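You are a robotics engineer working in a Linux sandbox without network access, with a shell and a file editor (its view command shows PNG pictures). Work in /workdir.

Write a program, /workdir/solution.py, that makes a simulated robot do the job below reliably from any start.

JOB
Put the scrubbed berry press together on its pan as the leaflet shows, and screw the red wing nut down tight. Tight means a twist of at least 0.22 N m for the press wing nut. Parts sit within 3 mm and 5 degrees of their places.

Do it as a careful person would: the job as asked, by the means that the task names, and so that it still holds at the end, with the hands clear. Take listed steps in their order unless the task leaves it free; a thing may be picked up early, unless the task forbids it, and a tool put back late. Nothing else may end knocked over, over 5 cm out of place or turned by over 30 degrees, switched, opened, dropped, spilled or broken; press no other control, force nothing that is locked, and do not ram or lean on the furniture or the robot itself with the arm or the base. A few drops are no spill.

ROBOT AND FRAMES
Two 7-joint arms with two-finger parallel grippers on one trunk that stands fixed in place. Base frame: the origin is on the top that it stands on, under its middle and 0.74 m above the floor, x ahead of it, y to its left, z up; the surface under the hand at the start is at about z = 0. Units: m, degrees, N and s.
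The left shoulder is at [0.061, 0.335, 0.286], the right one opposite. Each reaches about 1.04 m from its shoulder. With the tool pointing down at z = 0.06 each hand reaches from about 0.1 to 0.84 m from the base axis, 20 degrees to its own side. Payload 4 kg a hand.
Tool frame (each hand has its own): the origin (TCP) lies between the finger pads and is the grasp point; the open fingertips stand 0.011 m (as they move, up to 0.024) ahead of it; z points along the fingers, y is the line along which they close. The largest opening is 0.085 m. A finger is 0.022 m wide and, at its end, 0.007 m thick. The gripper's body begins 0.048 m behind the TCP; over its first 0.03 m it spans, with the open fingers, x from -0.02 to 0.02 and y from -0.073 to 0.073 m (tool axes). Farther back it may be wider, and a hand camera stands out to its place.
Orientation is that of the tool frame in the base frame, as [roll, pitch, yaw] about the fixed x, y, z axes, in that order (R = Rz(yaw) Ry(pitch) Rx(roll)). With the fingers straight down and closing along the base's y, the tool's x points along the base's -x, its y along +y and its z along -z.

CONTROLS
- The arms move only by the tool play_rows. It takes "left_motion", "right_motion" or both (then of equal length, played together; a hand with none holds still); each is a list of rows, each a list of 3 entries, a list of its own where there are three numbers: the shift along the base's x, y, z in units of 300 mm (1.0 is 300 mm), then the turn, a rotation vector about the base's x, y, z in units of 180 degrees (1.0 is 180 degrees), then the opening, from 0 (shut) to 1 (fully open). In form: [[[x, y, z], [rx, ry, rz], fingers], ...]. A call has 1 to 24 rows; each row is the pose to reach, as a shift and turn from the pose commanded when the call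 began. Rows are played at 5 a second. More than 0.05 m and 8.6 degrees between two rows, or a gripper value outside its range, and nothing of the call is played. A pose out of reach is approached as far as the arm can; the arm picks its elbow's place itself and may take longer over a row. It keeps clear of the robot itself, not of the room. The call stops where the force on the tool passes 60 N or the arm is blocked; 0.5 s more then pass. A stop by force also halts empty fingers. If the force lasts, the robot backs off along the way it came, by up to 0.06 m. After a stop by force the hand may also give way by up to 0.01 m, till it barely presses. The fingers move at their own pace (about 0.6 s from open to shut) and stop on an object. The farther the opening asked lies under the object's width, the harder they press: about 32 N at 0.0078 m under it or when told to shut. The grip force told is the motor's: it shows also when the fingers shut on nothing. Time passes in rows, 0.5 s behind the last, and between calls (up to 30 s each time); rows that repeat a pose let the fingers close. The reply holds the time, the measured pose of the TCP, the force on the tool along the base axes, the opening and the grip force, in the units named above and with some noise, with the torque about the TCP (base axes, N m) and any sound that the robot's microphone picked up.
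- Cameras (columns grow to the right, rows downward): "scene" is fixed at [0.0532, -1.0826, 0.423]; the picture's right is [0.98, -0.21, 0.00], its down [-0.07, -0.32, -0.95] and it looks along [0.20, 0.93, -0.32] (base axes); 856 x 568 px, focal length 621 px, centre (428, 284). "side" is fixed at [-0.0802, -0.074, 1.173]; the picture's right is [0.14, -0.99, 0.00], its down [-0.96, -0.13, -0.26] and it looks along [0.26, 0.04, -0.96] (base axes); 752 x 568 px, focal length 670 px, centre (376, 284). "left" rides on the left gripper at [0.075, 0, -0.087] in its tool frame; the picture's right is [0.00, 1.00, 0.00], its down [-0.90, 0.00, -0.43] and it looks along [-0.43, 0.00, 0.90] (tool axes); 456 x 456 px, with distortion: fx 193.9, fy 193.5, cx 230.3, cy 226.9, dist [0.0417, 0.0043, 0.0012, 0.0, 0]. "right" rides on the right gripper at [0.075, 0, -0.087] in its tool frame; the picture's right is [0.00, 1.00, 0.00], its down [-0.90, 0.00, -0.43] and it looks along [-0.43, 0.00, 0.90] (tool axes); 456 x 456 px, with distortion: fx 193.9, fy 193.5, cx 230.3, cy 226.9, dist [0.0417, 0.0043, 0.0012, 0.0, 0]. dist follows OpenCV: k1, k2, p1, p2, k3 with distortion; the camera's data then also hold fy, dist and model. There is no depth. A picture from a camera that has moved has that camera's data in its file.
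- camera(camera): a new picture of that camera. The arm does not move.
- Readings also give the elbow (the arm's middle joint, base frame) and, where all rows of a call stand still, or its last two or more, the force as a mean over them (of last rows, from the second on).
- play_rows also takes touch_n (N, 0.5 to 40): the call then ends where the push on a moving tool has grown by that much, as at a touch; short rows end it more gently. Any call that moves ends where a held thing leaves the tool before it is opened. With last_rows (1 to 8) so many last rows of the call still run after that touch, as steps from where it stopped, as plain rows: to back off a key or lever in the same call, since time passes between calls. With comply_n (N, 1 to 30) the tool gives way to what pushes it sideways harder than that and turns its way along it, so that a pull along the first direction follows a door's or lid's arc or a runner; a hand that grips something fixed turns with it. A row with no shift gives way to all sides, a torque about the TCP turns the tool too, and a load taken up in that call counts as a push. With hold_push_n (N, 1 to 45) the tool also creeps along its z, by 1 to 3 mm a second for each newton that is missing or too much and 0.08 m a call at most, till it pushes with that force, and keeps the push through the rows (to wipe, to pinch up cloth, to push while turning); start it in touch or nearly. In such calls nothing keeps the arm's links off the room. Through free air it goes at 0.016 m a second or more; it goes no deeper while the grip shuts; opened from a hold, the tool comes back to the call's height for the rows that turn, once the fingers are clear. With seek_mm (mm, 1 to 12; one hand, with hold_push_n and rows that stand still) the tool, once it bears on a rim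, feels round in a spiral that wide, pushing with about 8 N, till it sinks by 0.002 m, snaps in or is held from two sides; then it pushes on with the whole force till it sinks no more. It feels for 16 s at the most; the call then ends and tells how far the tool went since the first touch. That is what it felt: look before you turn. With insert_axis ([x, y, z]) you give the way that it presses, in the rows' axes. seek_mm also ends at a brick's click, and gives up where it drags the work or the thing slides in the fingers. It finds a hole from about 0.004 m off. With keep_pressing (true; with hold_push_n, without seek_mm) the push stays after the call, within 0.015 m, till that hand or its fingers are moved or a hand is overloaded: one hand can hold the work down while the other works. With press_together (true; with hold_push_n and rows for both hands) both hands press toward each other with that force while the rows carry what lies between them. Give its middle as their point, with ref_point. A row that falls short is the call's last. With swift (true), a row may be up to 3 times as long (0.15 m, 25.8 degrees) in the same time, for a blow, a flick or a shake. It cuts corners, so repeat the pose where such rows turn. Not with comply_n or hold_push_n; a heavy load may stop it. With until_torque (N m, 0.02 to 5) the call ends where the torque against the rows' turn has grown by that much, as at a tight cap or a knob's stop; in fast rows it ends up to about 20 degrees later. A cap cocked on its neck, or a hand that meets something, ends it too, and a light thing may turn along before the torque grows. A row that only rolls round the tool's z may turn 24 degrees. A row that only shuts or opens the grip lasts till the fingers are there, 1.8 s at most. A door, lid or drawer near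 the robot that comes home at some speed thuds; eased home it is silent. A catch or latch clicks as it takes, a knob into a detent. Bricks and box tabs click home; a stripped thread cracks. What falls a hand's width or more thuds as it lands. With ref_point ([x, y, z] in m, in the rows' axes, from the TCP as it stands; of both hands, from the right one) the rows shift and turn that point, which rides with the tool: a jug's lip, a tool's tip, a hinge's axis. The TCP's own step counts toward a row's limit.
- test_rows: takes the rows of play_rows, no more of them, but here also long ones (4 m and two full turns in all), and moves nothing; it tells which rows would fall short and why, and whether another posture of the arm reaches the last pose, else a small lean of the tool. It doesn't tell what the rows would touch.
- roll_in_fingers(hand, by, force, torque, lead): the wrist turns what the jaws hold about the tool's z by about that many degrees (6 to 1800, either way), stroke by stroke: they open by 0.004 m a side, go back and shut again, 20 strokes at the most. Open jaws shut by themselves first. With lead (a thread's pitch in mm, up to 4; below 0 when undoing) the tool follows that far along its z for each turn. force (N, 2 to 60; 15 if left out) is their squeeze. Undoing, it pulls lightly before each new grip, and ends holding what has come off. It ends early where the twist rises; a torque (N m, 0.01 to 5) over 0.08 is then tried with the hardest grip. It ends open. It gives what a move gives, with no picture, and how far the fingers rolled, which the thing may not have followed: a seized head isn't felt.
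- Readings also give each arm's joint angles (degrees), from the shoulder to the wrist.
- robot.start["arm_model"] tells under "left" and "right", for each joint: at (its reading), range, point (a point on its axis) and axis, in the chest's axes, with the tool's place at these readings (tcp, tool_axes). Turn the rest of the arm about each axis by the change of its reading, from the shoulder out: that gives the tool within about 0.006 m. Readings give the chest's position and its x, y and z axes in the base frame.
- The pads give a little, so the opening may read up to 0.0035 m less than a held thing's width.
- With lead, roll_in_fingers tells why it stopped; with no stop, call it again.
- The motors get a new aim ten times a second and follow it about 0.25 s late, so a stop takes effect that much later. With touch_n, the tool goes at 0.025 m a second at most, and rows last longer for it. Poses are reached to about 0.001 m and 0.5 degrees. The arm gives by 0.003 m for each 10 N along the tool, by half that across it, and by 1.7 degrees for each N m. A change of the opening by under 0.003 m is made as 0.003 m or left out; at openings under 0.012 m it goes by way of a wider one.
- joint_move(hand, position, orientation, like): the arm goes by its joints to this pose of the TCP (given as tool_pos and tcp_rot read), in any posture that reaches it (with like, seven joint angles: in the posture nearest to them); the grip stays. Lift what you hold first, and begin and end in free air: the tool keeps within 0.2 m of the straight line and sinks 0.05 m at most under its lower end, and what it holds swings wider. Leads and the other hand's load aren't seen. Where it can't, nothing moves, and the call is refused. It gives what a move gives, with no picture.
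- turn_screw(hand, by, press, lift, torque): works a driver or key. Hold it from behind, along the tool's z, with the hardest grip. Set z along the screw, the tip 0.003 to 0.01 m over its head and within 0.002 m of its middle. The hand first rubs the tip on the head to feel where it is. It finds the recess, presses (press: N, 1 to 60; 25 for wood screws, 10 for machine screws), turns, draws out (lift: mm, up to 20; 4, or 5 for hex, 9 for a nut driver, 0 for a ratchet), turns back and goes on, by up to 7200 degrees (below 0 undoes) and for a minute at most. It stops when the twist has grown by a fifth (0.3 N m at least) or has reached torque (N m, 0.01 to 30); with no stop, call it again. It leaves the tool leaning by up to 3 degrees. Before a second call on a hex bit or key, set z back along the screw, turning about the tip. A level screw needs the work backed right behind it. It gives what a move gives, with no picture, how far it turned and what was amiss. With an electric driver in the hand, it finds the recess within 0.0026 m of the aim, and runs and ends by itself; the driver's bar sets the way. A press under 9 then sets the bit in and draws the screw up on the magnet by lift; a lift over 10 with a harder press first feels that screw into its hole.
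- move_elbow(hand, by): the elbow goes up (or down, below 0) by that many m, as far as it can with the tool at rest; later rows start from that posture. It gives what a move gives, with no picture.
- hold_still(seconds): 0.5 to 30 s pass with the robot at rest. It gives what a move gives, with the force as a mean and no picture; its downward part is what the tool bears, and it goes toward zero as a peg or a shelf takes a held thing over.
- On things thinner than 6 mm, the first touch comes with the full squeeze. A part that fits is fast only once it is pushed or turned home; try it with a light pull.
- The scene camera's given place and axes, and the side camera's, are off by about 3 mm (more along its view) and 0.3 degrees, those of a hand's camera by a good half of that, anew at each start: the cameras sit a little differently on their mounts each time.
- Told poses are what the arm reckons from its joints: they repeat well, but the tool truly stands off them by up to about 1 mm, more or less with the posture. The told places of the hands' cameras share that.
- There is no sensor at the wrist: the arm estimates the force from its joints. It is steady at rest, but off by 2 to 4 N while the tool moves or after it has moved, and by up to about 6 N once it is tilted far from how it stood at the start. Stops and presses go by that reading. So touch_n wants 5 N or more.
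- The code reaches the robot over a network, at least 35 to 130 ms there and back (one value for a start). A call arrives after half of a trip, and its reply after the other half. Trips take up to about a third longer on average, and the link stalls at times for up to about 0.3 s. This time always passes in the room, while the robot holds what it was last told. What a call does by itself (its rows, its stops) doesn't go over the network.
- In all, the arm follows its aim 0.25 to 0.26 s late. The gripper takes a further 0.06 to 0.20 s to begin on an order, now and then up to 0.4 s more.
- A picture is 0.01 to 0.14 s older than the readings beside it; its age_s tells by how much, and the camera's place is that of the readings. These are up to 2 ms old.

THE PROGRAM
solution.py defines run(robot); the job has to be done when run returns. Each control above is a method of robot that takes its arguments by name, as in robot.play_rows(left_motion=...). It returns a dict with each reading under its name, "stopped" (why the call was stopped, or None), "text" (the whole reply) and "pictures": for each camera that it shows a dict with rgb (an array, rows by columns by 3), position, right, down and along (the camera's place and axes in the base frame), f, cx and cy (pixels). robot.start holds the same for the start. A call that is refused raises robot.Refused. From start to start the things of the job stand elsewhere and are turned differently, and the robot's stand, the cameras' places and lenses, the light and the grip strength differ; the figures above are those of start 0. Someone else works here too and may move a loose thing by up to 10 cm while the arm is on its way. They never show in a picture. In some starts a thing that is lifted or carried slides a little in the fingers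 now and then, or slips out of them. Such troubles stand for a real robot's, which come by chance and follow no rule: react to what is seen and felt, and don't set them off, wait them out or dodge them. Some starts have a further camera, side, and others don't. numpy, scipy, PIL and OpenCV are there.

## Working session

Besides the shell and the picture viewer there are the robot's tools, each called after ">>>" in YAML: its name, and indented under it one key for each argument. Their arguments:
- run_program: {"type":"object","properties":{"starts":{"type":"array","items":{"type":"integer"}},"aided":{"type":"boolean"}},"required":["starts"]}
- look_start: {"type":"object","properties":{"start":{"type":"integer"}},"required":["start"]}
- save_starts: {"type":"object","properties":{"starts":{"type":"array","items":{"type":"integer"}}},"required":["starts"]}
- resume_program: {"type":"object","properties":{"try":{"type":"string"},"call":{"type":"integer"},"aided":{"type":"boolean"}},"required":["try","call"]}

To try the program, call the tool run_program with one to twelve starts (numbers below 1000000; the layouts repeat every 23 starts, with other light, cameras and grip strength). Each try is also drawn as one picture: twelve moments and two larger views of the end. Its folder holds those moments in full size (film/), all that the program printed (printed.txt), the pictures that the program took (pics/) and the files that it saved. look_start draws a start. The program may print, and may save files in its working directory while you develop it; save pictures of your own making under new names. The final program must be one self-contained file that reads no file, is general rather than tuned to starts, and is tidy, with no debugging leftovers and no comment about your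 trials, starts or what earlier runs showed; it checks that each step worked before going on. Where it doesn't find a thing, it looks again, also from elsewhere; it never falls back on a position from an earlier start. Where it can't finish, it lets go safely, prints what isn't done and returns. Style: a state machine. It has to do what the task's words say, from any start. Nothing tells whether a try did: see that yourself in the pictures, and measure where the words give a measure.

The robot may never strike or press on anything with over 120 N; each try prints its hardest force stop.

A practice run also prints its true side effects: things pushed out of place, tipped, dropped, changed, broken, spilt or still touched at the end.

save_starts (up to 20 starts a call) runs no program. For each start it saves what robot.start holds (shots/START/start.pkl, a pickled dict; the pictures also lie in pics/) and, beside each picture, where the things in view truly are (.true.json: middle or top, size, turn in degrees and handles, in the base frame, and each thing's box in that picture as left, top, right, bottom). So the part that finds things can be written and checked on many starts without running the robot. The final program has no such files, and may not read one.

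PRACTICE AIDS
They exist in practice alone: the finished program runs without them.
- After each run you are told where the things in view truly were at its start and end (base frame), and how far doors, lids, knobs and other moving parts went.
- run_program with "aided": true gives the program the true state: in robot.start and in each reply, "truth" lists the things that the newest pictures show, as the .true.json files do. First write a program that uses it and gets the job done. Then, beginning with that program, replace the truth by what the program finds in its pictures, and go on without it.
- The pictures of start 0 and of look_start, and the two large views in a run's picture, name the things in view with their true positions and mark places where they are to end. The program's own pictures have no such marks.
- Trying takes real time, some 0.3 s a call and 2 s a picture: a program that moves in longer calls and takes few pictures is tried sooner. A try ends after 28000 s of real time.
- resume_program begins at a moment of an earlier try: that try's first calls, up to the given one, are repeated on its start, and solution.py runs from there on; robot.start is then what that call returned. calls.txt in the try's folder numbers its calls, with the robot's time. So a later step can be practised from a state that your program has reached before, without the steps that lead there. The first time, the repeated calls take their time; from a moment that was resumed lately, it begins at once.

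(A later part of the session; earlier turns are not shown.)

```bash
cd /workdir && cat src/f_find.py src/g_arm.py
```

```text
# ---------------------------------------------------------------- finding things

def grid(centre, half, spacing, z=0.0):
    """Points of a level square or oblong about centre."""
    steps = [np.arange(-count, count + 1) * spacing for count in np.round(np.broadcast_to(half, 2) / spacing)]
    return np.stack(np.meshgrid(centre[0] + steps[0], centre[1] + steps[1], [z], indexing="ij"), axis=-1)[:, :, 0]


def placement(body, offsets, line_maps, others=(), samples=100):
    """The body shifted by that of the offsets which best fits the line maps (one for each view), and its score."""
    total, count = np.zeros(len(offsets)), np.full(len(offsets), 0.3 * samples)
    for view, lines in line_maps.items():
        edges = body.visible_edges(view, others, masked=False)
        edges = edges[::len(edges) // samples + 1]
        points = apply(body.pose, edges[:, :3])
        x, y = view.outline(points, edges[:, 3:] @ body.pose[:3, :3].T)[1].T
        pixels = view.project(points + offsets[:, None])
        found, clear = lookup(lines, pixels), lookup(view.clear, pixels)
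        total += ((found[..., 0] * (x * x - y * y) + found[..., 1] * 2 * x * y) * clear).sum(axis=1)
        count += clear.sum(axis=1)
    scores = total / count
    return scores.max(), Body(body.shape, shift(*offsets[scores.argmax()]) @ body.pose)


def best_placement(shape, poses, half, spacing, views, others=(), axes=np.eye(3)):
    """The body that fits the pictures best, of those at the poses or up to half off them along the first two axes."""
    offsets = grid((0, 0), half, spacing).reshape(-1, 3) @ axes.T
    line_maps = {view: blurred(view.lines, max(1.0, 0.5 * spacing * view.focal[0] / length(view.eye - poses[0][:3, 3])))
                 for view in views}
    return max((placement(Body(shape, pose), offsets, line_maps, others) for pose in poses), key=first)[1]


def relocated(body, views, others, turning=3.0, within=0.003):
    """The body where the views show it, if that is within a short way of its pose. It may turn about the upright."""
    body = best_placement(body.shape, [body.pose], within, 0.001, views, others)
    return refined(body, views, (0.002, 0.002, 0, 0, 0, turning), others, reaches=(3, 2))


def leaned(stave, slot, views, others):
    """The pose of the stave in its slot. It is taken to lean as before, unless the views clearly show otherwise."""
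    poses = (slot @ STAVE.turns[:, None] @ LEANS).reshape(-1, 4, 4)
    poses = sorted(poses, key=lambda pose: np.abs(pose - stave.pose).sum())
    before = support(Body(stave.shape, poses[0]), views, others)[0]
    if before > 0.5:
        return poses[0]
    score, pose = max(((support(Body(stave.shape, pose), views, others)[0], pose) for pose in poses[1:3]), key=first)
    return pose if score > max(before + 0.15, 0.4) else poses[0]


def nearest_views(point, views, count=6):
    return sorted((view for view in views if view.sees(point)), key=lambda view: length(view.eye - point))[:count]


def learn_cast(view):
    """Takes the colour of the bare table, which fills most of the view, as neutral."""
    points = grid((0.28, view.eye[1]), (0.26, 0.4), 0.01).reshape(-1, 3)
    view.lens.cast = view.lens.cast + np.median(view.hues(points[view.sees(points)]), axis=0)


def find_pan(views):
    """The pan with its outlet on any of the ring's flats, or None."""
    points = grid((0.35, 0.0), (0.4, 0.7), 0.005, 0.06)
    votes = sum(view.sees(points) * np.where(view.hues(points)[..., 0] < -0.12, 1.0, -1.0) for view in views)
    disc = length(grid((0, 0), 0.14, 0.005))
    kernel = np.select([disc < 0.11, (disc > 0.125) & (disc < 0.14)], [1.0, -1.0])
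    match = cv2.filter2D(np.sign(votes), -1, kernel, borderType=cv2.BORDER_CONSTANT)
    x, y, _ = points[np.unravel_index(match.argmax(), match.shape)]
    pan = best_placement(PAN, [shift(x, y) @ turn("z", angle) for angle in range(160, 205, 5)], 0.033, 0.003, views)
    pan = refined(pan, views, (0.005, 0.005, 0, 0, 0, 4))
    score, count = support(pan, views)
    return pan if score > 0.3 and count > 150 else None


def sighted_pan(pan, view, others=()):
    """The pan where this one view shows it, which shares the errors of the hand that took the view."""
    pan = best_placement(PAN, [pan.pose], 0.007, 0.001, [view], others)
    return refined(pan, [view], (0.002, 0.002, 0.002, 0, 0, 0.5), others, reaches=(2.5, 2, 2))


def calibrate(lens, pan, views):
    """Learns where the camera truly sits from views of the pan from several sides; gives the pan."""
    slopes = np.vstack([np.hstack([np.eye(3, 2), -view.tool[:3, :3]]) for view in views])
    offsets = np.concatenate([sighted_pan(pan, view).middle - pan.middle for view in views])
    found = np.linalg.solve(slopes.T @ slopes + np.diag([0, 0, 0.02, 0.02, 0.02]), slopes.T @ offsets)
    pan, lens.mount = Body(PAN, shift(*found[:2]) @ pan.pose), shift(*found[2:]) @ lens.mount
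    for reaches in ((3, 2, 2), (1.5, 1.5)):
        def moved(values, start=pan.pose):
            return nudged(start, [values[0], values[1], 0, 0, 0, values[2]])

        def place(values, view):
            return view.camera @ inverse(nudged(np.eye(4), values[3:])) @ inverse(view.camera) @ moved(values)

        found = fit_edges([(view, pan.visible_edges(view)) for view in views], place,
                          (0.002, 0.002, 3, 0.002, 0.002, 0.002, 0.05, 0.05, 0.1), reaches)
        pan, lens.mount = Body(PAN, moved(found)), lens.mount @ nudged(np.eye(4), found[3:])
    return pan


def turn_to_outlet(pan, views):
    """The turn that makes the pan's x axis point to the hole in its floor, or None. Stains have less contrast."""
    patch = grid((OUTLET, 0), 0.008, 0.002, FLOOR).reshape(-1, 3)
    turns = [turn("z", angle) for angle in POCKET_ANGLES]
    greys = np.array([[lookup(view.image, view.project(apply(pan.pose @ turned, patch))).mean(axis=1) for view in views]
                      for turned in turns])
    contrasts = np.median(greys.std(axis=2) / (greys.mean(axis=2) + 1), axis=1)
    return turns[contrasts.argmax()] if contrasts.max() > 1.5 * np.sort(contrasts)[-2] else None


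def find_leaflet(views, pan):
    """The leaflet on its stand behind the pan, or None."""
    centre = pan.pose[:3, 3] + [0.22, 0, 0]
    views = nearest_views(centre, views, 8)
    poses = [shift(*centre) @ turn("z", angle) for angle in range(-15, 16, 3)]
    leaflet = best_placement(LEAFLET, poses, (0.12, 0.36), 0.01, views)
    leaflet = refined(leaflet, views, (0.01, 0.01, 0, 0, 0, 3), reaches=(6, 4, 3))
    return leaflet if support(leaflet, views)[0] > 0.5 else None


def tinted(kind, view, points):
    return length(view.hues(points) - kind.hue) < 0.06 + 0.2 * length(np.array(kind.hue))


def likeness(kind, views, cells, others, glinting):
    """In what share of the views each cell looks like the kind. Metal is as grey as the bench, but not blank."""
    votes, count = np.zeros(cells.shape[:2]), np.full(cells.shape[:2], 0.3)
    for view in views:
        pixels = view.project(cells)
        weight = lookup(view.free_of(others), pixels) * np.clip(unit(view.eye - cells)[..., 2] * 2 - 0.8, 0, 1)
        alike = tinted(kind, view, cells)
        if kind.hue == METAL:
            alike = alike * lookup(view.glints if glinting else view.busy, pixels)
        votes += weight * alike
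        count += weight
    return votes / count


def patches(kind, views, centre, half, others, lying=False):
    """Places on the bench about centre that look like the kind, each after its merit; the best first.

    A standing strainer is best known by the glint on its top.
    """
    spacing, glinting = 0.004, kind is STRAINER and not lying
    cells = grid(centre, half, spacing, 0.034 if glinting else min(kind.shape.middle[2], 0.02))
    radius = kind.shape.radius if lying else length(kind.shape.points[:, :2]).max()
    inside = length(grid((0, 0), 1.5 * radius + 0.008, spacing)) < radius
    kernel = inside / inside.sum() - 0.5 * ~inside / (~inside).sum()
    match = cv2.filter2D(likeness(kind, views, cells, others, glinting), -1, kernel, borderType=cv2.BORDER_CONSTANT)
    while match.max() > 0.03:
        cell = cells[np.unravel_index(match.argmax(), match.shape)]
        yield match.max(), cell
        match[length(cells - cell) < 1.3 * radius + 0.01] = 0


def tinted_share(kind, body, views, others):
    points = body.middle + 0.7 * (body.points - body.middle)
    shown = np.array([lookup(view.free_of(others), view.project(points)) for view in views])
    return (shown * [tinted(kind, view, points) for view in views]).sum() / (shown.sum() + 1)


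def overlap(body, others):
    """How deep the body lies in any of the others."""
    return -min(other.distance(body.points, 0.01).min() for other in others)


def turned_to_lugs(hoop, views, others):
    """The pose of the hoop that has its lugs on the right two of its eight flats."""
    lugs = Shape(*hoop.shape.solids, edges=[edge for lug in LUGS for edge in lug.rims if edge[:, 2].max() > 0.022])
    return max((hoop.pose @ turn("z", angle) for angle in range(0, HOOP.period, 45)),
               key=lambda pose: support(Body(lugs, pose), views, others)[0])


def candidates(kind, views, centre, half, others, count, lying=False):
    """Up to count bodies of the kind that stand, or lie, on the bench about centre; the likeliest first."""
    rest, period, found = kind.lying[0] if lying else np.eye(4), 360 if lying else kind.period, []
    within = 0.012 + length(kind.shape.points[:, :2]).max() / 5
    for merit, cell in itertools.islice(patches(kind, views, centre, half, others), count + 3):
        near = nearest_views(cell, views)
        poses = [shift(*cell[:2]) @ turn("z", angle) @ rest for angle in range(0, period or 1, 9)]
        body = best_placement(kind.shape, poses, within, 0.003, near, others)
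        body = refined(body, near, (0.004, 0.004, 0, 0, 0, 5 * bool(kind.period)), others)
        if kind is HOOP:
            body.pose = turned_to_lugs(body, near, others)
        if overlap(body, others) < 0.007 and tinted_share(kind, body, near, others) > 0.3:
            score, points = support(body, near, others)
            found.append((score * points / (points + 60) + 0.6 * merit, body))
    return [body for score, body in sorted(found, key=first, reverse=True) if score > kind.sure + 0.15][:count]


def sieve_wall(views, centre, others):
    """The middle of the holed wall that a lying strainer near centre turns upward, and the heading of its axis.

    The holes fill a band that is longer about the axis than along it. Without enough holes, both are None.
    """
    cells = grid(centre, 0.04, 0.001, 0.024)
    holes = np.mean([lookup(view.holes * view.free_of(others), view.project(cells)) for view in views], axis=0)
    density = blurred(holes, 5)
    if density.max() < 0.06:
        return None, None
    middle = cells[np.unravel_index(density.argmax(), density.shape)]
    band = length(cells - middle) < 0.015
    return middle, heading(np.linalg.eigh(np.cov(cells[band][:, :2].T, aweights=holes[band]))[1][:, 0])


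def lying_strainer(views, centre, others):
    """The strainer if near views show it on its side about centre, else None. Its edges alone would mislead."""
    middle, axis = sieve_wall(views, centre, others)
    if middle is None:
        return None
    rest = shift(*-apply(ON_ITS_SIDE, SIEVE_MIDDLE)[:2]) @ ON_ITS_SIDE
    poses = [shift(*middle[:2]) @ turn("z", axis + flip + angle) @ rest
             for flip in (0, 180) for angle in range(-21, 22, 3)]
    return best_placement(STRAINER.shape, poses, 0.001, 0.001, views, others)


def unexplained_lines(view, others):
    """The view's line map without the edges of the known bodies."""
    mask = np.ones(view.clear.shape, np.float32)
    for body in others:
        for pixel in view.project(apply(body.pose, body.visible_edges(view, others)[:, :3])).round().astype(int):
            cv2.circle(mask, pixel.tolist(), 2, 0, -1)
    return blurred(view.lines * mask[..., None], 1.5)


def laid_down(kind, body):
    """The body laid exactly on the bench if it lies about so, else None."""
    for lying in kind.lying:
        laid = Body(body.shape, shift(*body.middle[:2]) @ turn("z", heading(body.pose[:2, 2])) @ lying)
        if laid.distance(body.points).max() < 0.0035:
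            return laid
    return None


def toppled(kind, views, foot, others):
    """Bodies of the kind that lie or lean near where its foot came down, each with its foot toward that point."""
    shape, spacing = kind.shape, 0.005
    cells = np.stack([grid(foot, 0.15, spacing, z) for z in np.arange(spacing, 0.17, spacing)], axis=2)
    tints = np.array([tinted(kind, view, cells) for view in views])
    alike = (tints & [view.sees(cells) for view in views]).sum(axis=0)
    unlike = (~tints & [lookup(view.free_of(others), view.project(cells)) > 0.99 for view in views]).sum(axis=0)
    room = (alike >= 2) & (unlike <= (alike > 2)) & (np.min([body.distance(cells, 0.01) for body in others], 0) > 0)
    middles, padded = np.argwhere(room[..., :24]), np.pad(room, 10)
    line_maps = {view: unexplained_lines(view, others) for view in views}
    core, found = np.array([(x, 0, z) for x in (-0.01, 0.01) for z in (-0.038, 0, 0.038)]), []
    for tilt, roll in itertools.product((2, *range(10, 91, 10)), np.arange(0, 180, 22.5)):
        for yaw in np.arange(0, 360 if tilt < 90 else 180, 10 / np.sin(np.radians(tilt))):
            attitude = turn("z", yaw) @ turn("y", tilt) @ turn("z", roll)
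            steps = np.round(apply(attitude, core) / spacing).astype(int) + 10
            places = cells[tuple(middles[padded[tuple((middles[:, None] + steps).T)].all(axis=0)].T)]
            if len(places):
                centre = places.mean(axis=0)
                body = Body(shape, shift(*centre) @ attitude @ shift(*-shape.middle))
                found.append(placement(body, places - centre, line_maps, samples=30))
    for _, body in sorted(found, key=first, reverse=True)[:12]:
        body = refined(body, views, (0.004,) * 3 + (10,) * 3, others, reaches=(4, 3, 3, 2))
        if length(apply(body.pose, 2 * shape.middle) - foot * [1, 1, 0]) < length(body.pose[:3, 3] - foot * [1, 1, 0]):
            body.pose = body.pose @ shift(*2 * shape.middle) @ turn("x", 180)
        body = laid_down(kind, body) or body
        if body.points[:, 2].min() > -0.005 and overlap(body, others) < 0.009:
            yield body


def likeliest(kind, bodies, views, others, favoured=()):
    """That of the bodies which the views bear out best, or None if they bear out none. The favoured need less."""
    scores = [(score * count / (count + 20) + 0.1 * (body in favoured), body)
              for body in (*bodies, *favoured) for score, count in [support(body, views, others)]]
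    score, body = max(scores, key=first, default=(0, None))
    return body if score > (0.52 if kind is STAVE else kind.sure) else None


def swung(body, view, pivot):
    """The held body as the view shows it: it may have swung about the pivot, where the pads hold it."""
    axes = view.tool[:3, :3]
    poses = [nudged(shift(*pivot), np.append(np.zeros(3), angle * axes[:, 1])) @ shift(*-pivot) @ body.pose
             for angle in range(-20, 21, 2)]
    found = best_placement(body.shape, poses, 0.003, 0.0015, [view], axes=axes[:, [0, 2, 1]])
    bodies = [refined(start, [view], (0.001, 0, 0.001, 0, 1.5, 0), reaches=(3, 2), axes=axes)
              for start in (body, found)]
    return bodies[int(support(bodies[1], [view])[0] > support(bodies[0], [view])[0] + 0.08)]


def slid(body, view):
    """The held body as the view shows it: it may have slid down between the pads."""
    edges = body.visible_edges(view)
    points = apply(body.pose, edges[:, :3])
    pixels, normals = view.outline(points, edges[:, 3:] @ body.pose[:3, :3].T)
    telling = np.minimum(((view.project(points - 0.001 * UP) - pixels) * normals).sum(axis=1) ** 2, 0.25)
    drops = np.arange(-0.001, 0.025, 0.0005)
    pixels = view.project(points - drops[:, None, None] * UP)
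    weights = telling * lookup(view.clear, pixels)
    scores = (view.agreement(pixels, normals) * weights).sum(axis=1) / (weights.sum(axis=1) + 0.3)
    best = (scores - 0.12 * np.minimum(np.abs(drops) / 0.003, 1)).argmax()
    return Body(body.shape, shift(z=-drops[best]) @ body.pose)


# ---------------------------------------------------------------- driving the arms

TOUCH = 7.0


class Setback(Exception):
    """A step that did not work as planned."""


class OutOfReach(Setback):
    """A move that the arm could not follow to its end."""


class Readings:
    """The robot, and the newest of each of its readings."""

    def __init__(self, robot):
        self.robot, self.values = robot, dict(robot.start)

    def call(self, control, **arguments):
        try:
            reply = getattr(self.robot, control)(**arguments)
        except self.robot.Refused as refusal:
            raise Setback(f"{control} was refused: {refusal}") from None
        self.values.update(reply)
        return reply


class Arm:
    ROWS_PER_CALL = 24

    def __init__(self, readings, hand):
        self.readings, self.hand = readings, hand
        self.side = 1 if hand == "left" else -1
        self.kinematics = Kinematics(readings.robot.start, hand)
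        self.aim, self.grip = self.pose, min(self.opening, FULL_OPENING)
        picture = readings.robot.start["pictures"].get(hand) or self._picture()
        self.lens = Lens(inverse(self.pose) @ camera_pose(picture))
        self.first_view = View(picture, self.lens, self.pose, self.grip)
        foot = self.kinematics.points[0, :2]
        self.base = Body(Shape(Tube(0, 0.047, 0, 0.2, foot), Tube(0, 0.058, 0.2, 0.33, foot)), np.eye(4))

    def _reading(self, name):
        return np.array(self.readings.values[f"{self.hand}_{name}"], float)

    @property
    def pose(self):
        pose = shift(*self._reading("tool_pos"))
        pose[:3, :3] = Rotation.from_euler("xyz", self._reading("tcp_rot"), degrees=True).as_matrix()
        return pose

    @property
    def height(self):
        return self._reading("tool_pos")[2]

    @property
    def posture(self):
        return np.radians(self._reading("joint angles"))

    @property
    def wrist_turn(self):
        """How far the last joint is turned counterclockwise, as seen from above."""
        return np.degrees(self.posture[6]) * np.sign(self.kinematics.chain(self.posture[None])[2][0, 6, 2])

    @property
    def opening(self):
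        return float(self._reading("gripper_width"))

    @property
    def force(self):
        return self._reading("wrist_force")

    @property
    def torque(self):
        return self._reading("ft_torque")

    def body(self):
        """The whole arm, as it stands now, as an obstacle."""
        (tool,), (points,), _ = self.kinematics.chain(self.posture[None])
        palm = apply(tool, (0, 0, -0.11))
        return Body(Shape(Rod(points[1], points[3], 0.065), Rod(points[3], points[5], 0.06), Rod(points[5], palm, 0.06),
                          Ball(palm, 0.11), Ball(apply(tool, (0, 0, -0.03)), 0.08)), np.eye(4))

    def _picture(self):
        return self.readings.call("camera", camera=self.hand)["pictures"][self.hand]

    def look(self):
        return View(self._picture(), self.lens, self.pose, min(self.opening, FULL_OPENING))

    def _rows(self, poses):
        changes = difference(np.array(poses), self.aim) / [0.3, 0.3, 0.3, 180, 180, 180]
        return [[change[:3].tolist(), change[3:].tolist(), self.grip / FULL_OPENING] for change in changes]

    def _calls(self, goals, stride, sweep, pause):
        """The poses on the way through the goals, in lots that one call can play."""
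        poses, start = [], self.aim
        for goal in goals:
            change = difference(goal, start)
            count = int(np.ceil(max(length(change[:3]) / stride, length(change[3:]) / sweep, 1e-6)))
            poses += [nudged(start, change * step / count) for step in range(1, count + 1)]
            start = goal
        poses += poses[-1:] * pause
        size = min(self.ROWS_PER_CALL, int(170 / sweep))
        return [poses[begin:begin + size] for begin in range(0, len(poses), size)]

    def move(self, *goals, stride=0.04, sweep=7.0, pause=0, **options):
        """Moves along straight lines through the goals; tells why it stopped early, else None."""
        for poses in self._calls(goals, stride, sweep, pause):
            reply = self.readings.call("play_rows", **{f"{self.hand}_motion": self._rows(poses)}, **options)
            short = next((f"{name}: {text}" for name, text in reply.items() if "out of reach" in name), None)
            if reply["stopped"] or short:
                self.aim = self.pose
                return reply["stopped"] or short
            self.aim = poses[-1]
        return None

    def go(self, *goals, **options):
        """A move through free air, which has to arrive."""
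        why = self.move(*goals, **options)
        if why:
            raise (OutOfReach if "out of reach" in why else Setback)(why)
        if length(difference(self.aim, self.pose)[:3]) > 0.002:
            self.aim = self.pose

    def feel(self, *goals, stride=0.005):
        """A slow move that ends at a touch; tells whether there was one."""
        why = self.move(*goals, stride=stride, touch_n=TOUCH)
        if why and "as much as was asked" not in why:
            raise Setback(why)
        return bool(why)

    def settle(self, goal, point):
        """Comes down onto the goal, as judged at a point of the tool frame.

        Friction makes the joints stop short in a way that repeats, so each correction also comes from above.
        """
        for _ in range(3):
            self.aim, above = self.pose, shift(z=0.006) @ goal
            self.go(above, above, goal, stride=0.012, pause=1)
            if length(apply(goal, point) - apply(self.pose, point)) < 0.0005:
                break

    def rise_to(self, height, stride=0.015):
        if self.height < height:
            self.aim = self.pose
            self.go(shift(z=height - self.height) @ self.aim, stride=stride)

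    def sink_to(self, height, stride=0.005):
        """Feels its way straight down. A touch is tried once more, as the force estimate may have been wrong."""
        for _ in range(4):
            before = self.height
            if before < height + 0.001 or not self.feel(shift(z=height - before) @ self.aim, stride=stride):
                return
            if before - self.height < 0.002:
                return
            stride = min(stride, 0.002)

    def twist(self, axis, degrees, sweep, **options):
        """Rolls the tool about the z axis of the pose axis; tells whether the torque stopped it."""
        self.aim = self.pose
        goals = [axis @ turn("z", angle) @ inverse(axis) @ self.aim for angle in np.linspace(0, degrees, 4)[1:]]
        why = self.move(*goals, sweep=sweep, **options)
        self.aim = self.pose
        if why and "the torque grew" not in why:
            raise Setback(why)
        return bool(why)

    def set_opening(self, opening, pause=2):
        self.grip = float(np.clip(opening, 0, FULL_OPENING))
        self.move(self.aim, pause=pause)

    def swing(self, posture):
        """Goes to the posture on a straight line of the joints, in pieces short enough to be taken directly."""
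        start = self.posture
        pieces = int(np.ceil((np.abs(posture - start) / np.radians([50, 40, 50, 50, 80, 60, 150])).max() + 1e-9))
        for like in np.linspace(start, posture, pieces + 1)[1:]:
            goal = self.kinematics.pose(like)
            try:
                why = self.readings.call(
                    "joint_move", hand=self.hand, position=goal[:3, 3].tolist(), like=np.degrees(like).tolist(),
                    orientation=Rotation.from_matrix(goal[:3, :3]).as_euler("xyz", degrees=True).tolist())["stopped"]
            except Setback:
                why = self.move(*self.kinematics.chain(np.linspace(self.posture, like, 7)[1:])[0])
            arrived = not why and length(difference(goal, self.pose)[:3]) < 0.003
            self.aim = goal if arrived else self.pose
            joints = self.kinematics.chain(np.array([self.posture, like]))[1]
            if why or length(joints[1] - joints[0]).max() > 0.1:
                raise Setback(why or "the arm took another posture")
```

```bash
cd /workdir && cat src/h_world.py && sed -n 1,260p src/j_job.py
```

```text
# ---------------------------------------------------------------- planning

HOVER = 0.31
STEEPEST_TILT = 77
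RISES = np.array([0, 0.005, 0.008, 0.012, 0.025, 0.04, 0.06, 0.085, 0.115, 0.15, 0.2, 1.0])
# The courses of ways: at each corner the rise, and how far the tool has drawn back toward the wrist.
STRAIGHT = np.array([(0.0, 0.0)])
SLANTED = np.array([(0.006, 0.0), (0.04, 0.04), (0.25, 0.09)])
FLAT = np.array([(0.002, 0.0), (0.012, 0.06), (0.25, 0.1)])


def tightness(room):
    """From 0 with ample room to 1 with none left; infinite where room lacks."""
    return np.where(room > 0, np.exp(-np.abs(room)), np.inf)


def travel_cost(posture, postures):
    return 0.06 * np.abs(postures - posture) @ [1, 1, 1, 1, 1, 1, 0.5]


@dataclass(eq=False)
class Way:
    """A path between a tool pose and the free air above it, where the arm has the posture top.

    A skew way begins along the faces of the pads, however they lean.
    """
    end: np.ndarray
    course: np.ndarray = field(default_factory=lambda: STRAIGHT)
    skew: bool = False
    cost: float = 0.0
    top: np.ndarray = None

    def at(self, rise):
        rise, closing = min(rise, HOVER - self.end[2, 3]), self.end[:3, 1]
        back = unit(np.cross(closing, UP))
        back *= -np.sign(back @ (self.end[:3, 2] + 0.1 * self.end[:3, 0]))
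        aside = -self.skew * closing[2] * closing * [1, 1, 0] / max(1 - closing[2] ** 2, 0.1)
        return shift(*(rise * UP + np.interp(rise, *self.course.T) * back + min(rise, 0.04) * aside)) @ self.end

    def between(self, start, stop):
        """The poses to go through from one rise to another."""
        corners = [rise for rise in {*self.course[:2, 0], 0.04} if min(start, stop) < rise < max(start, stop)]
        return [self.at(rise) for rise in sorted(corners, reverse=stop < start) + [stop]]


class World:
    """What stands on the bench, as far as it is known. The bench and its pan stand in a corner of the room.

    The last piece of furniture is the leaflet: until that is found, all the room that it could take up.
    """

    CORNER = np.array([0.46, 0.615])
    BERTH = 0.012

    def __init__(self, arms, pan):
        self.pan = pan
        unknown = Body(Shape(Block((0.25, 0.9, 0.27), shift(0.34, 0.1, 0.135))), shift(*pan.pose[:3, 3]))
        self.furniture = [Body(TRUNK, np.eye(4)), *[arm.base for arm in arms], unknown]
        self.resting = {arm: arm.body() for arm in arms}
        self.things = []

    @property
    def bench(self):
        """The middle of the bench and half its sides."""
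        return self.pan.pose[:3, 3] + [0.04, 0, 0], (0.4, 0.6)

    def occluders(self, *but):
        return [body for body in (self.pan, *self.furniture, *self.things) if body not in but]

    def gaps(self, spheres, arm, ignore=()):
        """How much room each set of spheres has. What is no part of the job gets a wider berth."""
        centres, radii = spheres[..., :3], spheres[..., 3]
        nearest = (self.pan.pose[:2, 3] + self.CORNER - centres[..., :2]).min(axis=-1) - self.BERTH
        wide = self.furniture + [body for other, body in self.resting.items() if other is not arm]
        for body in (*wide, self.pan, *self.things):
            if body not in ignore:
                distance = body.distance(centres, radii + 0.06) - (self.BERTH if body in wide else 0.0005)
                nearest = np.minimum(nearest, distance)
        over_bench = (centres[..., 2] - 1.3 * radii).min(axis=-1) + 0.002
        return np.minimum((nearest - radii).min(axis=-1), np.where(over_bench > 0, np.inf, over_bench))

    def hand_room(self, arm, tools, carried, ignore=()):
        """The room about what rides with the tool, 1 being a fair amount."""
        spheres = np.broadcast_to(carried, tools.shape[:-2] + carried.shape).copy()
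        spheres[..., :3] = carried[:, :3] @ np.swapaxes(tools[..., :3, :3], -1, -2) + tools[..., None, :3, 3]
        return self.gaps(spheres, arm, ignore) / 0.008

    def link_room(self, arm, postures):
        """The room about the arm's links, 1 being a fair amount."""
        hand, links = arm.kinematics.spheres(postures, hand_spheres(FULL_OPENING)[::3])
        upper_arm = links[:, None, :7]
        own = length(hand[:, :, None, :3] - upper_arm[..., :3]) - hand[:, :, None, 3] - upper_arm[..., 3] + 0.01
        return np.minimum(self.gaps(links[:, 3:], arm, [arm.base]), own.min(axis=(1, 2))) / 0.025

    def posture_risk(self, arm, postures):
        straight_wrist = np.exp(-np.abs(postures[:, 5]) / 0.25)
        return (tightness(self.link_room(arm, postures)) + tightness((arm.kinematics.leeway(postures) - 3) / 10)
                + straight_wrist)

    def best_posture(self, arm, goals, carried):
        """The safest near posture that holds one of the goals, or None."""
        postures, which = arm.kinematics.solutions(goals)
        if not len(postures):
            return None
        costs = (tightness(self.hand_room(arm, goals, carried))[which] + self.posture_risk(arm, postures)
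                 + travel_cost(arm.posture, postures))
        return postures[costs.argmin()] if np.isfinite(costs.min()) else None

    def best_way(self, arm, ways, loads, start):
        """The best of the ways for an arm that comes from the posture start, or None.

        Each load is a set of spheres that ride with the tool from some height up, and the bodies that it may touch.
        """
        ways = [way for way in ways if angle_between(way.end[:3, 2], -UP) < STEEPEST_TILT]
        if not ways:
            return None
        paths = np.array([[way.at(rise) for rise in RISES] for way in ways])
        rooms = [np.where(paths[..., 2, 3] < lowest, np.inf, self.hand_room(arm, paths, spheres, ignore))
                 for spheres, lowest, ignore in loads]
        costs = tightness(np.min(rooms, axis=(0, 2))) + [0.3 * way.course.any() for way in ways]
        free = np.flatnonzero(np.isfinite(costs))
        if not len(free):
            return None
        postures, which = arm.kinematics.solutions(paths[free, 0])
        if not len(postures):
            return None
        which, risks = free[which], self.posture_risk(arm, postures)
        for goals in paths[which][:, [5, 7, 9, 10, 11]].swapaxes(0, 1):
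            before, postures = postures, arm.kinematics.follow(postures, goals, 3)
            smooth = arm.kinematics.reaches(postures, goals) & (np.abs(postures - before).max(axis=1) < 0.7)
            risks = np.maximum(risks, np.where(smooth, self.posture_risk(arm, postures), np.inf))
        costs = costs[which] + risks + travel_cost(start, postures)
        best = costs.argmin()
        return replace(ways[which[best]], cost=costs[best], top=postures[best]) if np.isfinite(costs[best]) else None

    def route(self, arm, goal, carried):
        """Postures to swing through, the goal last. Near its ends the route may be as tight as they are."""
        kinematics, ends = arm.kinematics, np.array([arm.posture, goal])

        def rooms(postures):
            tools = kinematics.chain(postures)[0]
            return np.minimum(self.hand_room(arm, tools, carried), self.link_room(arm, postures)), tools[:, 2, 3]

        end_rooms, end_heights = rooms(ends)
        usual = np.clip(end_rooms.min() - 0.1, 0.2, 0.9)

        def toward(a, b):
            """The posture b if the line from a to it is clear, else a point short of the first obstacle."""
            postures = np.linspace(a, b, int(np.abs(b - a).max() / 0.07) + 3)
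            room, heights = rooms(postures)
            near_ends = (end_rooms - 0.3 + np.abs(postures[:, None] - ends).max(axis=2)).min(axis=1)
            blocked = (room < np.minimum(usual, near_ends)) | (heights < end_heights.min() - 0.03)
            return postures[int(0.7 * blocked.argmax())] if blocked.any() else b

        def shortened(path):
            farthest = next((i for i in range(len(path) - 1, 1, -1) if toward(path[0], path[i]) is path[i]), 1)
            return [path[farthest]] + (shortened(path[farthest:]) if farthest < len(path) - 1 else [])

        if toward(ends[0], goal) is goal:
            return [goal]
        random = np.random.default_rng(0)
        trees = [[[ends[0]]], [[goal]]]
        for attempt in range(1000):
            near, far = trees[attempt % 2], trees[1 - attempt % 2]
            spread = np.radians([30, 20, 30, 20, 30, 25, 40]) * min(0.4 + attempt / 150, 2.5)
            via = np.clip(ends[0] + random.random(7) * (goal - ends[0]) + spread * random.normal(size=7),
                          kinematics.low + 0.1, kinematics.high - 0.1)
            branch = min(near, key=lambda path: length(path[-1] - via))
            via = toward(branch[-1], via)
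            if length(via - branch[-1]) > 0.1:
                near.append(branch + [via])
                other = min(far, key=lambda path: length(path[-1] - via))
                if toward(via, other[-1]) is other[-1]:
                    path = branch + [via] + other[::-1]
                    return shortened(path[::-1] if attempt % 2 else path)
        raise Setback("no way leads there")


# ---------------------------------------------------------------- the job

OPEN_HAND = hand_spheres(FULL_OPENING)
PARKED = np.radians([0, -30, 0, 55, 0, 55])
RELEASE_PLAY = 0.008
SEATED_WITHIN = 0.0035
PROBES = 0.001 * np.array([(0, 0, 0), (2, 0, 0), (-2, 0, 0), (0, 1.5, 0), (0, -1.5, 0), (4, 0, 0), (-4, 0, 0)])
SNUG_TORQUE = 0.2
TIGHT_TORQUE = 0.4
MOST_STROKES = 45
SETBACKS_PER_SEAT = 14
LOOK_HEIGHT = 0.135


@dataclass(eq=False)
class Part(Body):
    kind: Kind = None
    seat: Seat = None

    @property
    def leaning(self):
        return not self.upright and not laid_down(self.kind, self)

    def spheres(self, frame):
        """The part as spheres in a frame that has this pose in the part's own."""
        points = self.shape.points[::len(self.shape.points) // 90 + 1]
        return np.pad(apply(inverse(frame), points), ((0, 0), (0, 1)), constant_values=0.001)


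@dataclass(eq=False)
class Task:
    """One trip of a part to a seat. While the part is carried, hold is the tool's pose in the part's frame.

    foot is where the part's origin is thought to be, and searched lists where it was looked for in vain.
    For the nut, strokes counts the turns of the wrist, and torque is what the last of them ran up against.
    """
    part: Part
    seat: Seat
    arm: Arm
    grip: Grip
    way: Way
    foot: np.ndarray
    hold: np.ndarray = None
    searched: list = field(default_factory=list)
    setbacks: int = 0
    strokes: int = 0
    torque: float = 0.0

    @property
    def rise(self):
        """How far the hand is above the end of its way."""
        return self.arm.height - self.way.end[2, 3]

    @property
    def gripped(self):
        return abs(self.arm.opening - self.grip.width) < min(0.004, self.grip.width / 2)


class Job:
    """The state machine. Each state is a method that returns the next state, or raises a Setback."""

    def __init__(self, robot):
        self.readings = Readings(robot)
        self.arms = [Arm(self.readings, hand) for hand in ("left", "right")]
        self.views = [arm.first_view for arm in self.arms]
        self.world = self.rack = self.task = self.active = None
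        self.parts, self.pans, self.mishaps = [], {}, Counter()
        self.setbacks = 0

    def run(self):
        for view in self.views:
            learn_cast(view)
        state = self.locate_pan
        while state != self.finish and self.setbacks < SETBACKS_PER_SEAT:
            try:
                state = state()
            except Setback as setback:
                print(f"Setback in {state.__name__}: {setback}")
                self.setbacks += 1
                if self.task:
                    state = self.recover
        self.finish()

    @property
    def open_seats(self):
        return [seat for seat in SEATS if not any(part.seat is seat for part in self.parts)]

    # ------------------------------------------------------------ getting about

    def travel(self, arm, posture, carried=OPEN_HAND):
        if self.active not in (None, arm):
            self.park(self.active)
        self.active = arm
        for via in self.world.route(arm, posture, carried):
            arm.swing(via)

    def park(self, arm):
        self.travel(arm, np.append(PARKED, np.clip(arm.posture[6], -2, 2)))
        self.world.resting[arm], self.active = arm.body(), None

    def retreat(self):
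        """Takes the hand up into free air, as far as the arm goes: along its way if it is on that, else straight up."""
        arm, way, rise = self.active or self.task.arm, self.task.way, self.task.rise
        offset = arm.pose[:3, 3] - way.at(rise)[:3, 3]
        with suppress(OutOfReach):
            if length(offset) < 0.02:
                arm.aim = arm.pose
                arm.go(*[shift(*(offset + pose[:3, 3] - arm.pose[:3, 3])) @ arm.pose for pose in way.between(rise, 1)],
                       stride=0.015)
            arm.rise_to(HOVER - 0.001)

    def look_from(self, arms, eye, azimuths=range(0, 360, 30), tilts=(10, 25)):
        """A view from the point eye by the first of the arms that gets there, in a list; else an empty list."""
        for arm in arms:
            goals = np.array([aimed(azimuth, tilt) for azimuth in azimuths for tilt in tilts])
            goals[:, :3, 3] = eye - goals[:, :3, :3] @ arm.lens.mount[:3, 3]
            posture = self.world.best_posture(arm, goals, OPEN_HAND)
            if posture is not None:
                self.travel(arm, posture)
                if arm.opening < FULL_OPENING - 0.01:
                    arm.set_opening(FULL_OPENING)
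                return [arm.look()]
        return []

    def look_about(self, arms, point, radius, height):
        """Views from up to four sides of the point, from other ones after each setback."""
        eyes = [apply(turn("z", 35 * self.setbacks + azimuth), (radius, 0, height)) for azimuth in range(0, 360, 90)]
        return [view for eye in eyes for view in self.look_from(arms, point * [1, 1, 0] + eye, tilts=[10])]

    def look_over_side(self, arm):
        """Views of the arm's half of the bench, from other places after each setback."""
        centre = self.world.pan.pose[:3, 3] + apply(turn("z", 140 * self.setbacks), (0.04 * bool(self.setbacks), 0, 0))
        return [view for x, y in ((-0.15, 0.2), (0.1, 0.2), (0.13, 0.42), (-0.07, 0.45))
                for view in self.look_from([arm], centre + [x, arm.side * y, 0.42])]

    # ------------------------------------------------------------ planning

    def way_to_seat(self, arm, seat, grip, hold, start):
        turns = STRAINER.turns if seat.any_turn else seat.kind.turns
        ways = [Way(end) for end in self.world.pan.pose @ seat.pose @ turns @ hold]
        return self.world.best_way(arm, ways, [(hand_spheres(grip.width + RELEASE_PLAY), 0, ())], start)

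    def way_to_part(self, arm, part, grip, courses):
        """The best way for the open hand to the part, and back with it.

        The part may touch what it touches now, and a stave may slide along what it stands at or leans on.
        """
        ends = part.pose @ part.kind.turns @ grip.pose
        if part.pose[2, 2] > 0.9 and part.pose[2, 3] > 0.003:
            courses = STRAIGHT, SLANTED + [0.104, 0]
        free = self.world.gaps(part.spheres(inverse(part.pose))[:, None], arm, [part]) > 0.003
        height = ends[:, 2, 3].max()
        loads = [(hand_spheres(grip.width + grip.play), 0, ()), (OPEN_HAND, max(height + 0.059, LOOK_HEIGHT), ())]
        if not part.upright:
            loads.append((hand_spheres(grip.width), 0, [part]))
        ways = [Way(end, course, skew=True) for end in ends for course in courses]
        if free.any():
            slack = 0.007 if part.leaning or part in self.racked() else 0.001 * min(self.setbacks, 5)
            loads.append((part.spheres(grip.pose)[free] - [0, 0, 0, slack], height + 0.007, [part]))
        return self.world.best_way(arm, ways, loads, arm.posture)

    def picks(self, parts, grips, courses):
        """The ways to grip one of the parts, each as (cost, part, arm, grip, way)."""
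        found = []
        for part, (rank, grip), arm in itertools.product(parts, enumerate(grips), self.arms):
            way = self.way_to_part(arm, part, grip, courses)
            if way:
                habit = 0.2 * min(rank, 6) + 0.3 * (arm is not self.active) + 0.4 * self.mishaps[part, arm, grip]
                found.append((way.cost + habit, part, arm, grip, way))
        return found

    def free_spots(self, part):
        """Points of the bare bench, the roomiest and nearest first."""
        centre, spots = self.world.pan.pose[:3, 3], []
        points = grid((0.38, centre[1]), (0.2, 0.44), 0.04).reshape(-1, 3)
        room = np.min([body.distance(points + 0.03 * UP) for body in self.world.occluders(part)], 0) - part.shape.radius
        merits = np.minimum(room, 0.1) - 0.05 * length(points - part.middle) - 0.05 * length(points - centre)
        for best in np.argsort(-merits):
            if room[best] > 0.02 and all(length(points[best] - spot) > 0.1 for spot in spots):
                spots.append(points[best])
        return spots[:4]

    def standing_room(self, part):
        """Seats to stand the part on for a while: for a stave the free slots of the rack."""
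        to_pan = inverse(self.world.pan.pose)
        if part.kind is NUT and not part.upright:
            return [Seat(NUT, to_pan @ shift(*spot) @ turn("z", angle) @ ON_ITS_RIM, 0.0, short=0.002)
                    for spot in self.free_spots(part) for angle in range(0, 360, 45)]
        if part.kind is not STAVE:
            return [Seat(part.kind, to_pan @ shift(*spot), 0.0, True, 0.005) for spot in self.free_spots(part)]
        others = self.world.occluders(part, self.rack)
        return [Seat(STAVE, to_pan @ slot, slot[2, 3] + SLOT_DEPTH) for slot in self.rack.pose @ SLOTS
                if min(body.distance(apply(slot, STAVE.shape.points)).min() for body in others) > 0.003]

    def lying_room(self, part):
        """Seats to lay a toppled part on, from which it can be picked up with a grip that would stand it up."""
        kind, to_pan = part.kind, inverse(self.world.pan.pose)
        seats = [Seat(kind, to_pan @ shift(*spot) @ turn("z", angle) @ lying, lying[2, 3], short=0.01)
                 for spot in self.free_spots(part) for angle in range(0, 360, 60) for lying in kind.lying]
        return [seat for seat in seats if not part.upright and any(
            self.way_to_seat(arm, seat, grip, grip.pose, arm.posture)
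            for grip in kind.spare_grips + kind.grips for arm in self.arms)]

    def best_task(self, picks, seats):
        """The best of the picks that also leads to one of the seats that there are for its part, or None."""
        best_cost, best, seats = np.inf, None, cache(seats)
        for cost, part, arm, grip, way in sorted(picks, key=first):
            for seat in seats(part) if cost + 0.4 < best_cost else ():
                onward = self.way_to_seat(arm, seat, grip, grip.pose, way.top)
                if onward and cost + onward.cost < best_cost:
                    best_cost, best = cost + onward.cost, Task(part, seat, arm, grip, way, part.pose[:3, 3])
        return best

    def task_for(self, parts, seat):
        """A trip of one of the parts to the seat, or else to where it can be gripped anew; or None."""
        kind, courses = seat.kind, (STRAIGHT, SLANTED, FLAT)
        task = self.best_task(self.picks(parts, kind.grips, courses[:2]), lambda part: [seat])
        if task:
            return task
        picks = self.picks(parts, kind.spare_grips + kind.grips, courses)
        return (self.best_task(picks, self.standing_room)
                or self.best_task(picks + self.picks(parts, kind.lying_grips, courses), self.lying_room))

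    def clearing_task(self, wanted, seat):
        """A trip that takes away a neighbour which keeps the hands from the wanted part, or None."""
        world, things = self.world, self.world.things
        neighbours = sorted((part for part in self.parts if not part.seat and part.kind not in (seat.kind, STAVE)),
                            key=lambda part: length(part.middle - wanted.middle))
        for count, neighbour in enumerate(neighbours[:4], 1):
            world.things = [thing for thing in things if thing not in neighbours[:count]]
            freed = self.task_for([wanted], seat)
            world.things = things
            if freed:
                picks = self.picks([neighbour], neighbour.kind.grips + neighbour.kind.spare_grips, (STRAIGHT, SLANTED))
                return self.best_task(picks, lambda part: [
                    spot for spot in self.standing_room(part)
                    if length((world.pan.pose @ spot.pose)[:3, 3] - wanted.middle) > 0.22])
        return None

    # ------------------------------------------------------------ looking

    def racked(self):
        """For each slot of the rack the stave that stands in it, or None."""
        staves = [part for part in self.parts
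                  if part.kind is STAVE and part.pose[2, 2] > 0.98 and part in self.world.things]
        return [next((stave for stave in staves if length(stave.pose[:3, 3] - slot[:3, 3]) < 0.005), None)
                for slot in self.rack.pose @ SLOTS]

    def sight_rack(self, views):
        """Corrects the rack's place by the views, and with it the staves in it."""
        racked = self.racked()
        rack = Body(rack_shape([stave and inverse(self.rack.pose) @ stave.pose for stave in racked]), self.rack.pose)
        self.rack.pose = relocated(rack, views, self.world.occluders(self.rack, *racked), turning=1).pose
        for stave, slot in zip(racked, self.rack.pose @ SLOTS):
            if stave:
                stave.pose = leaned(stave, slot, views, self.world.occluders(stave))

    def sight(self, part, views):
```

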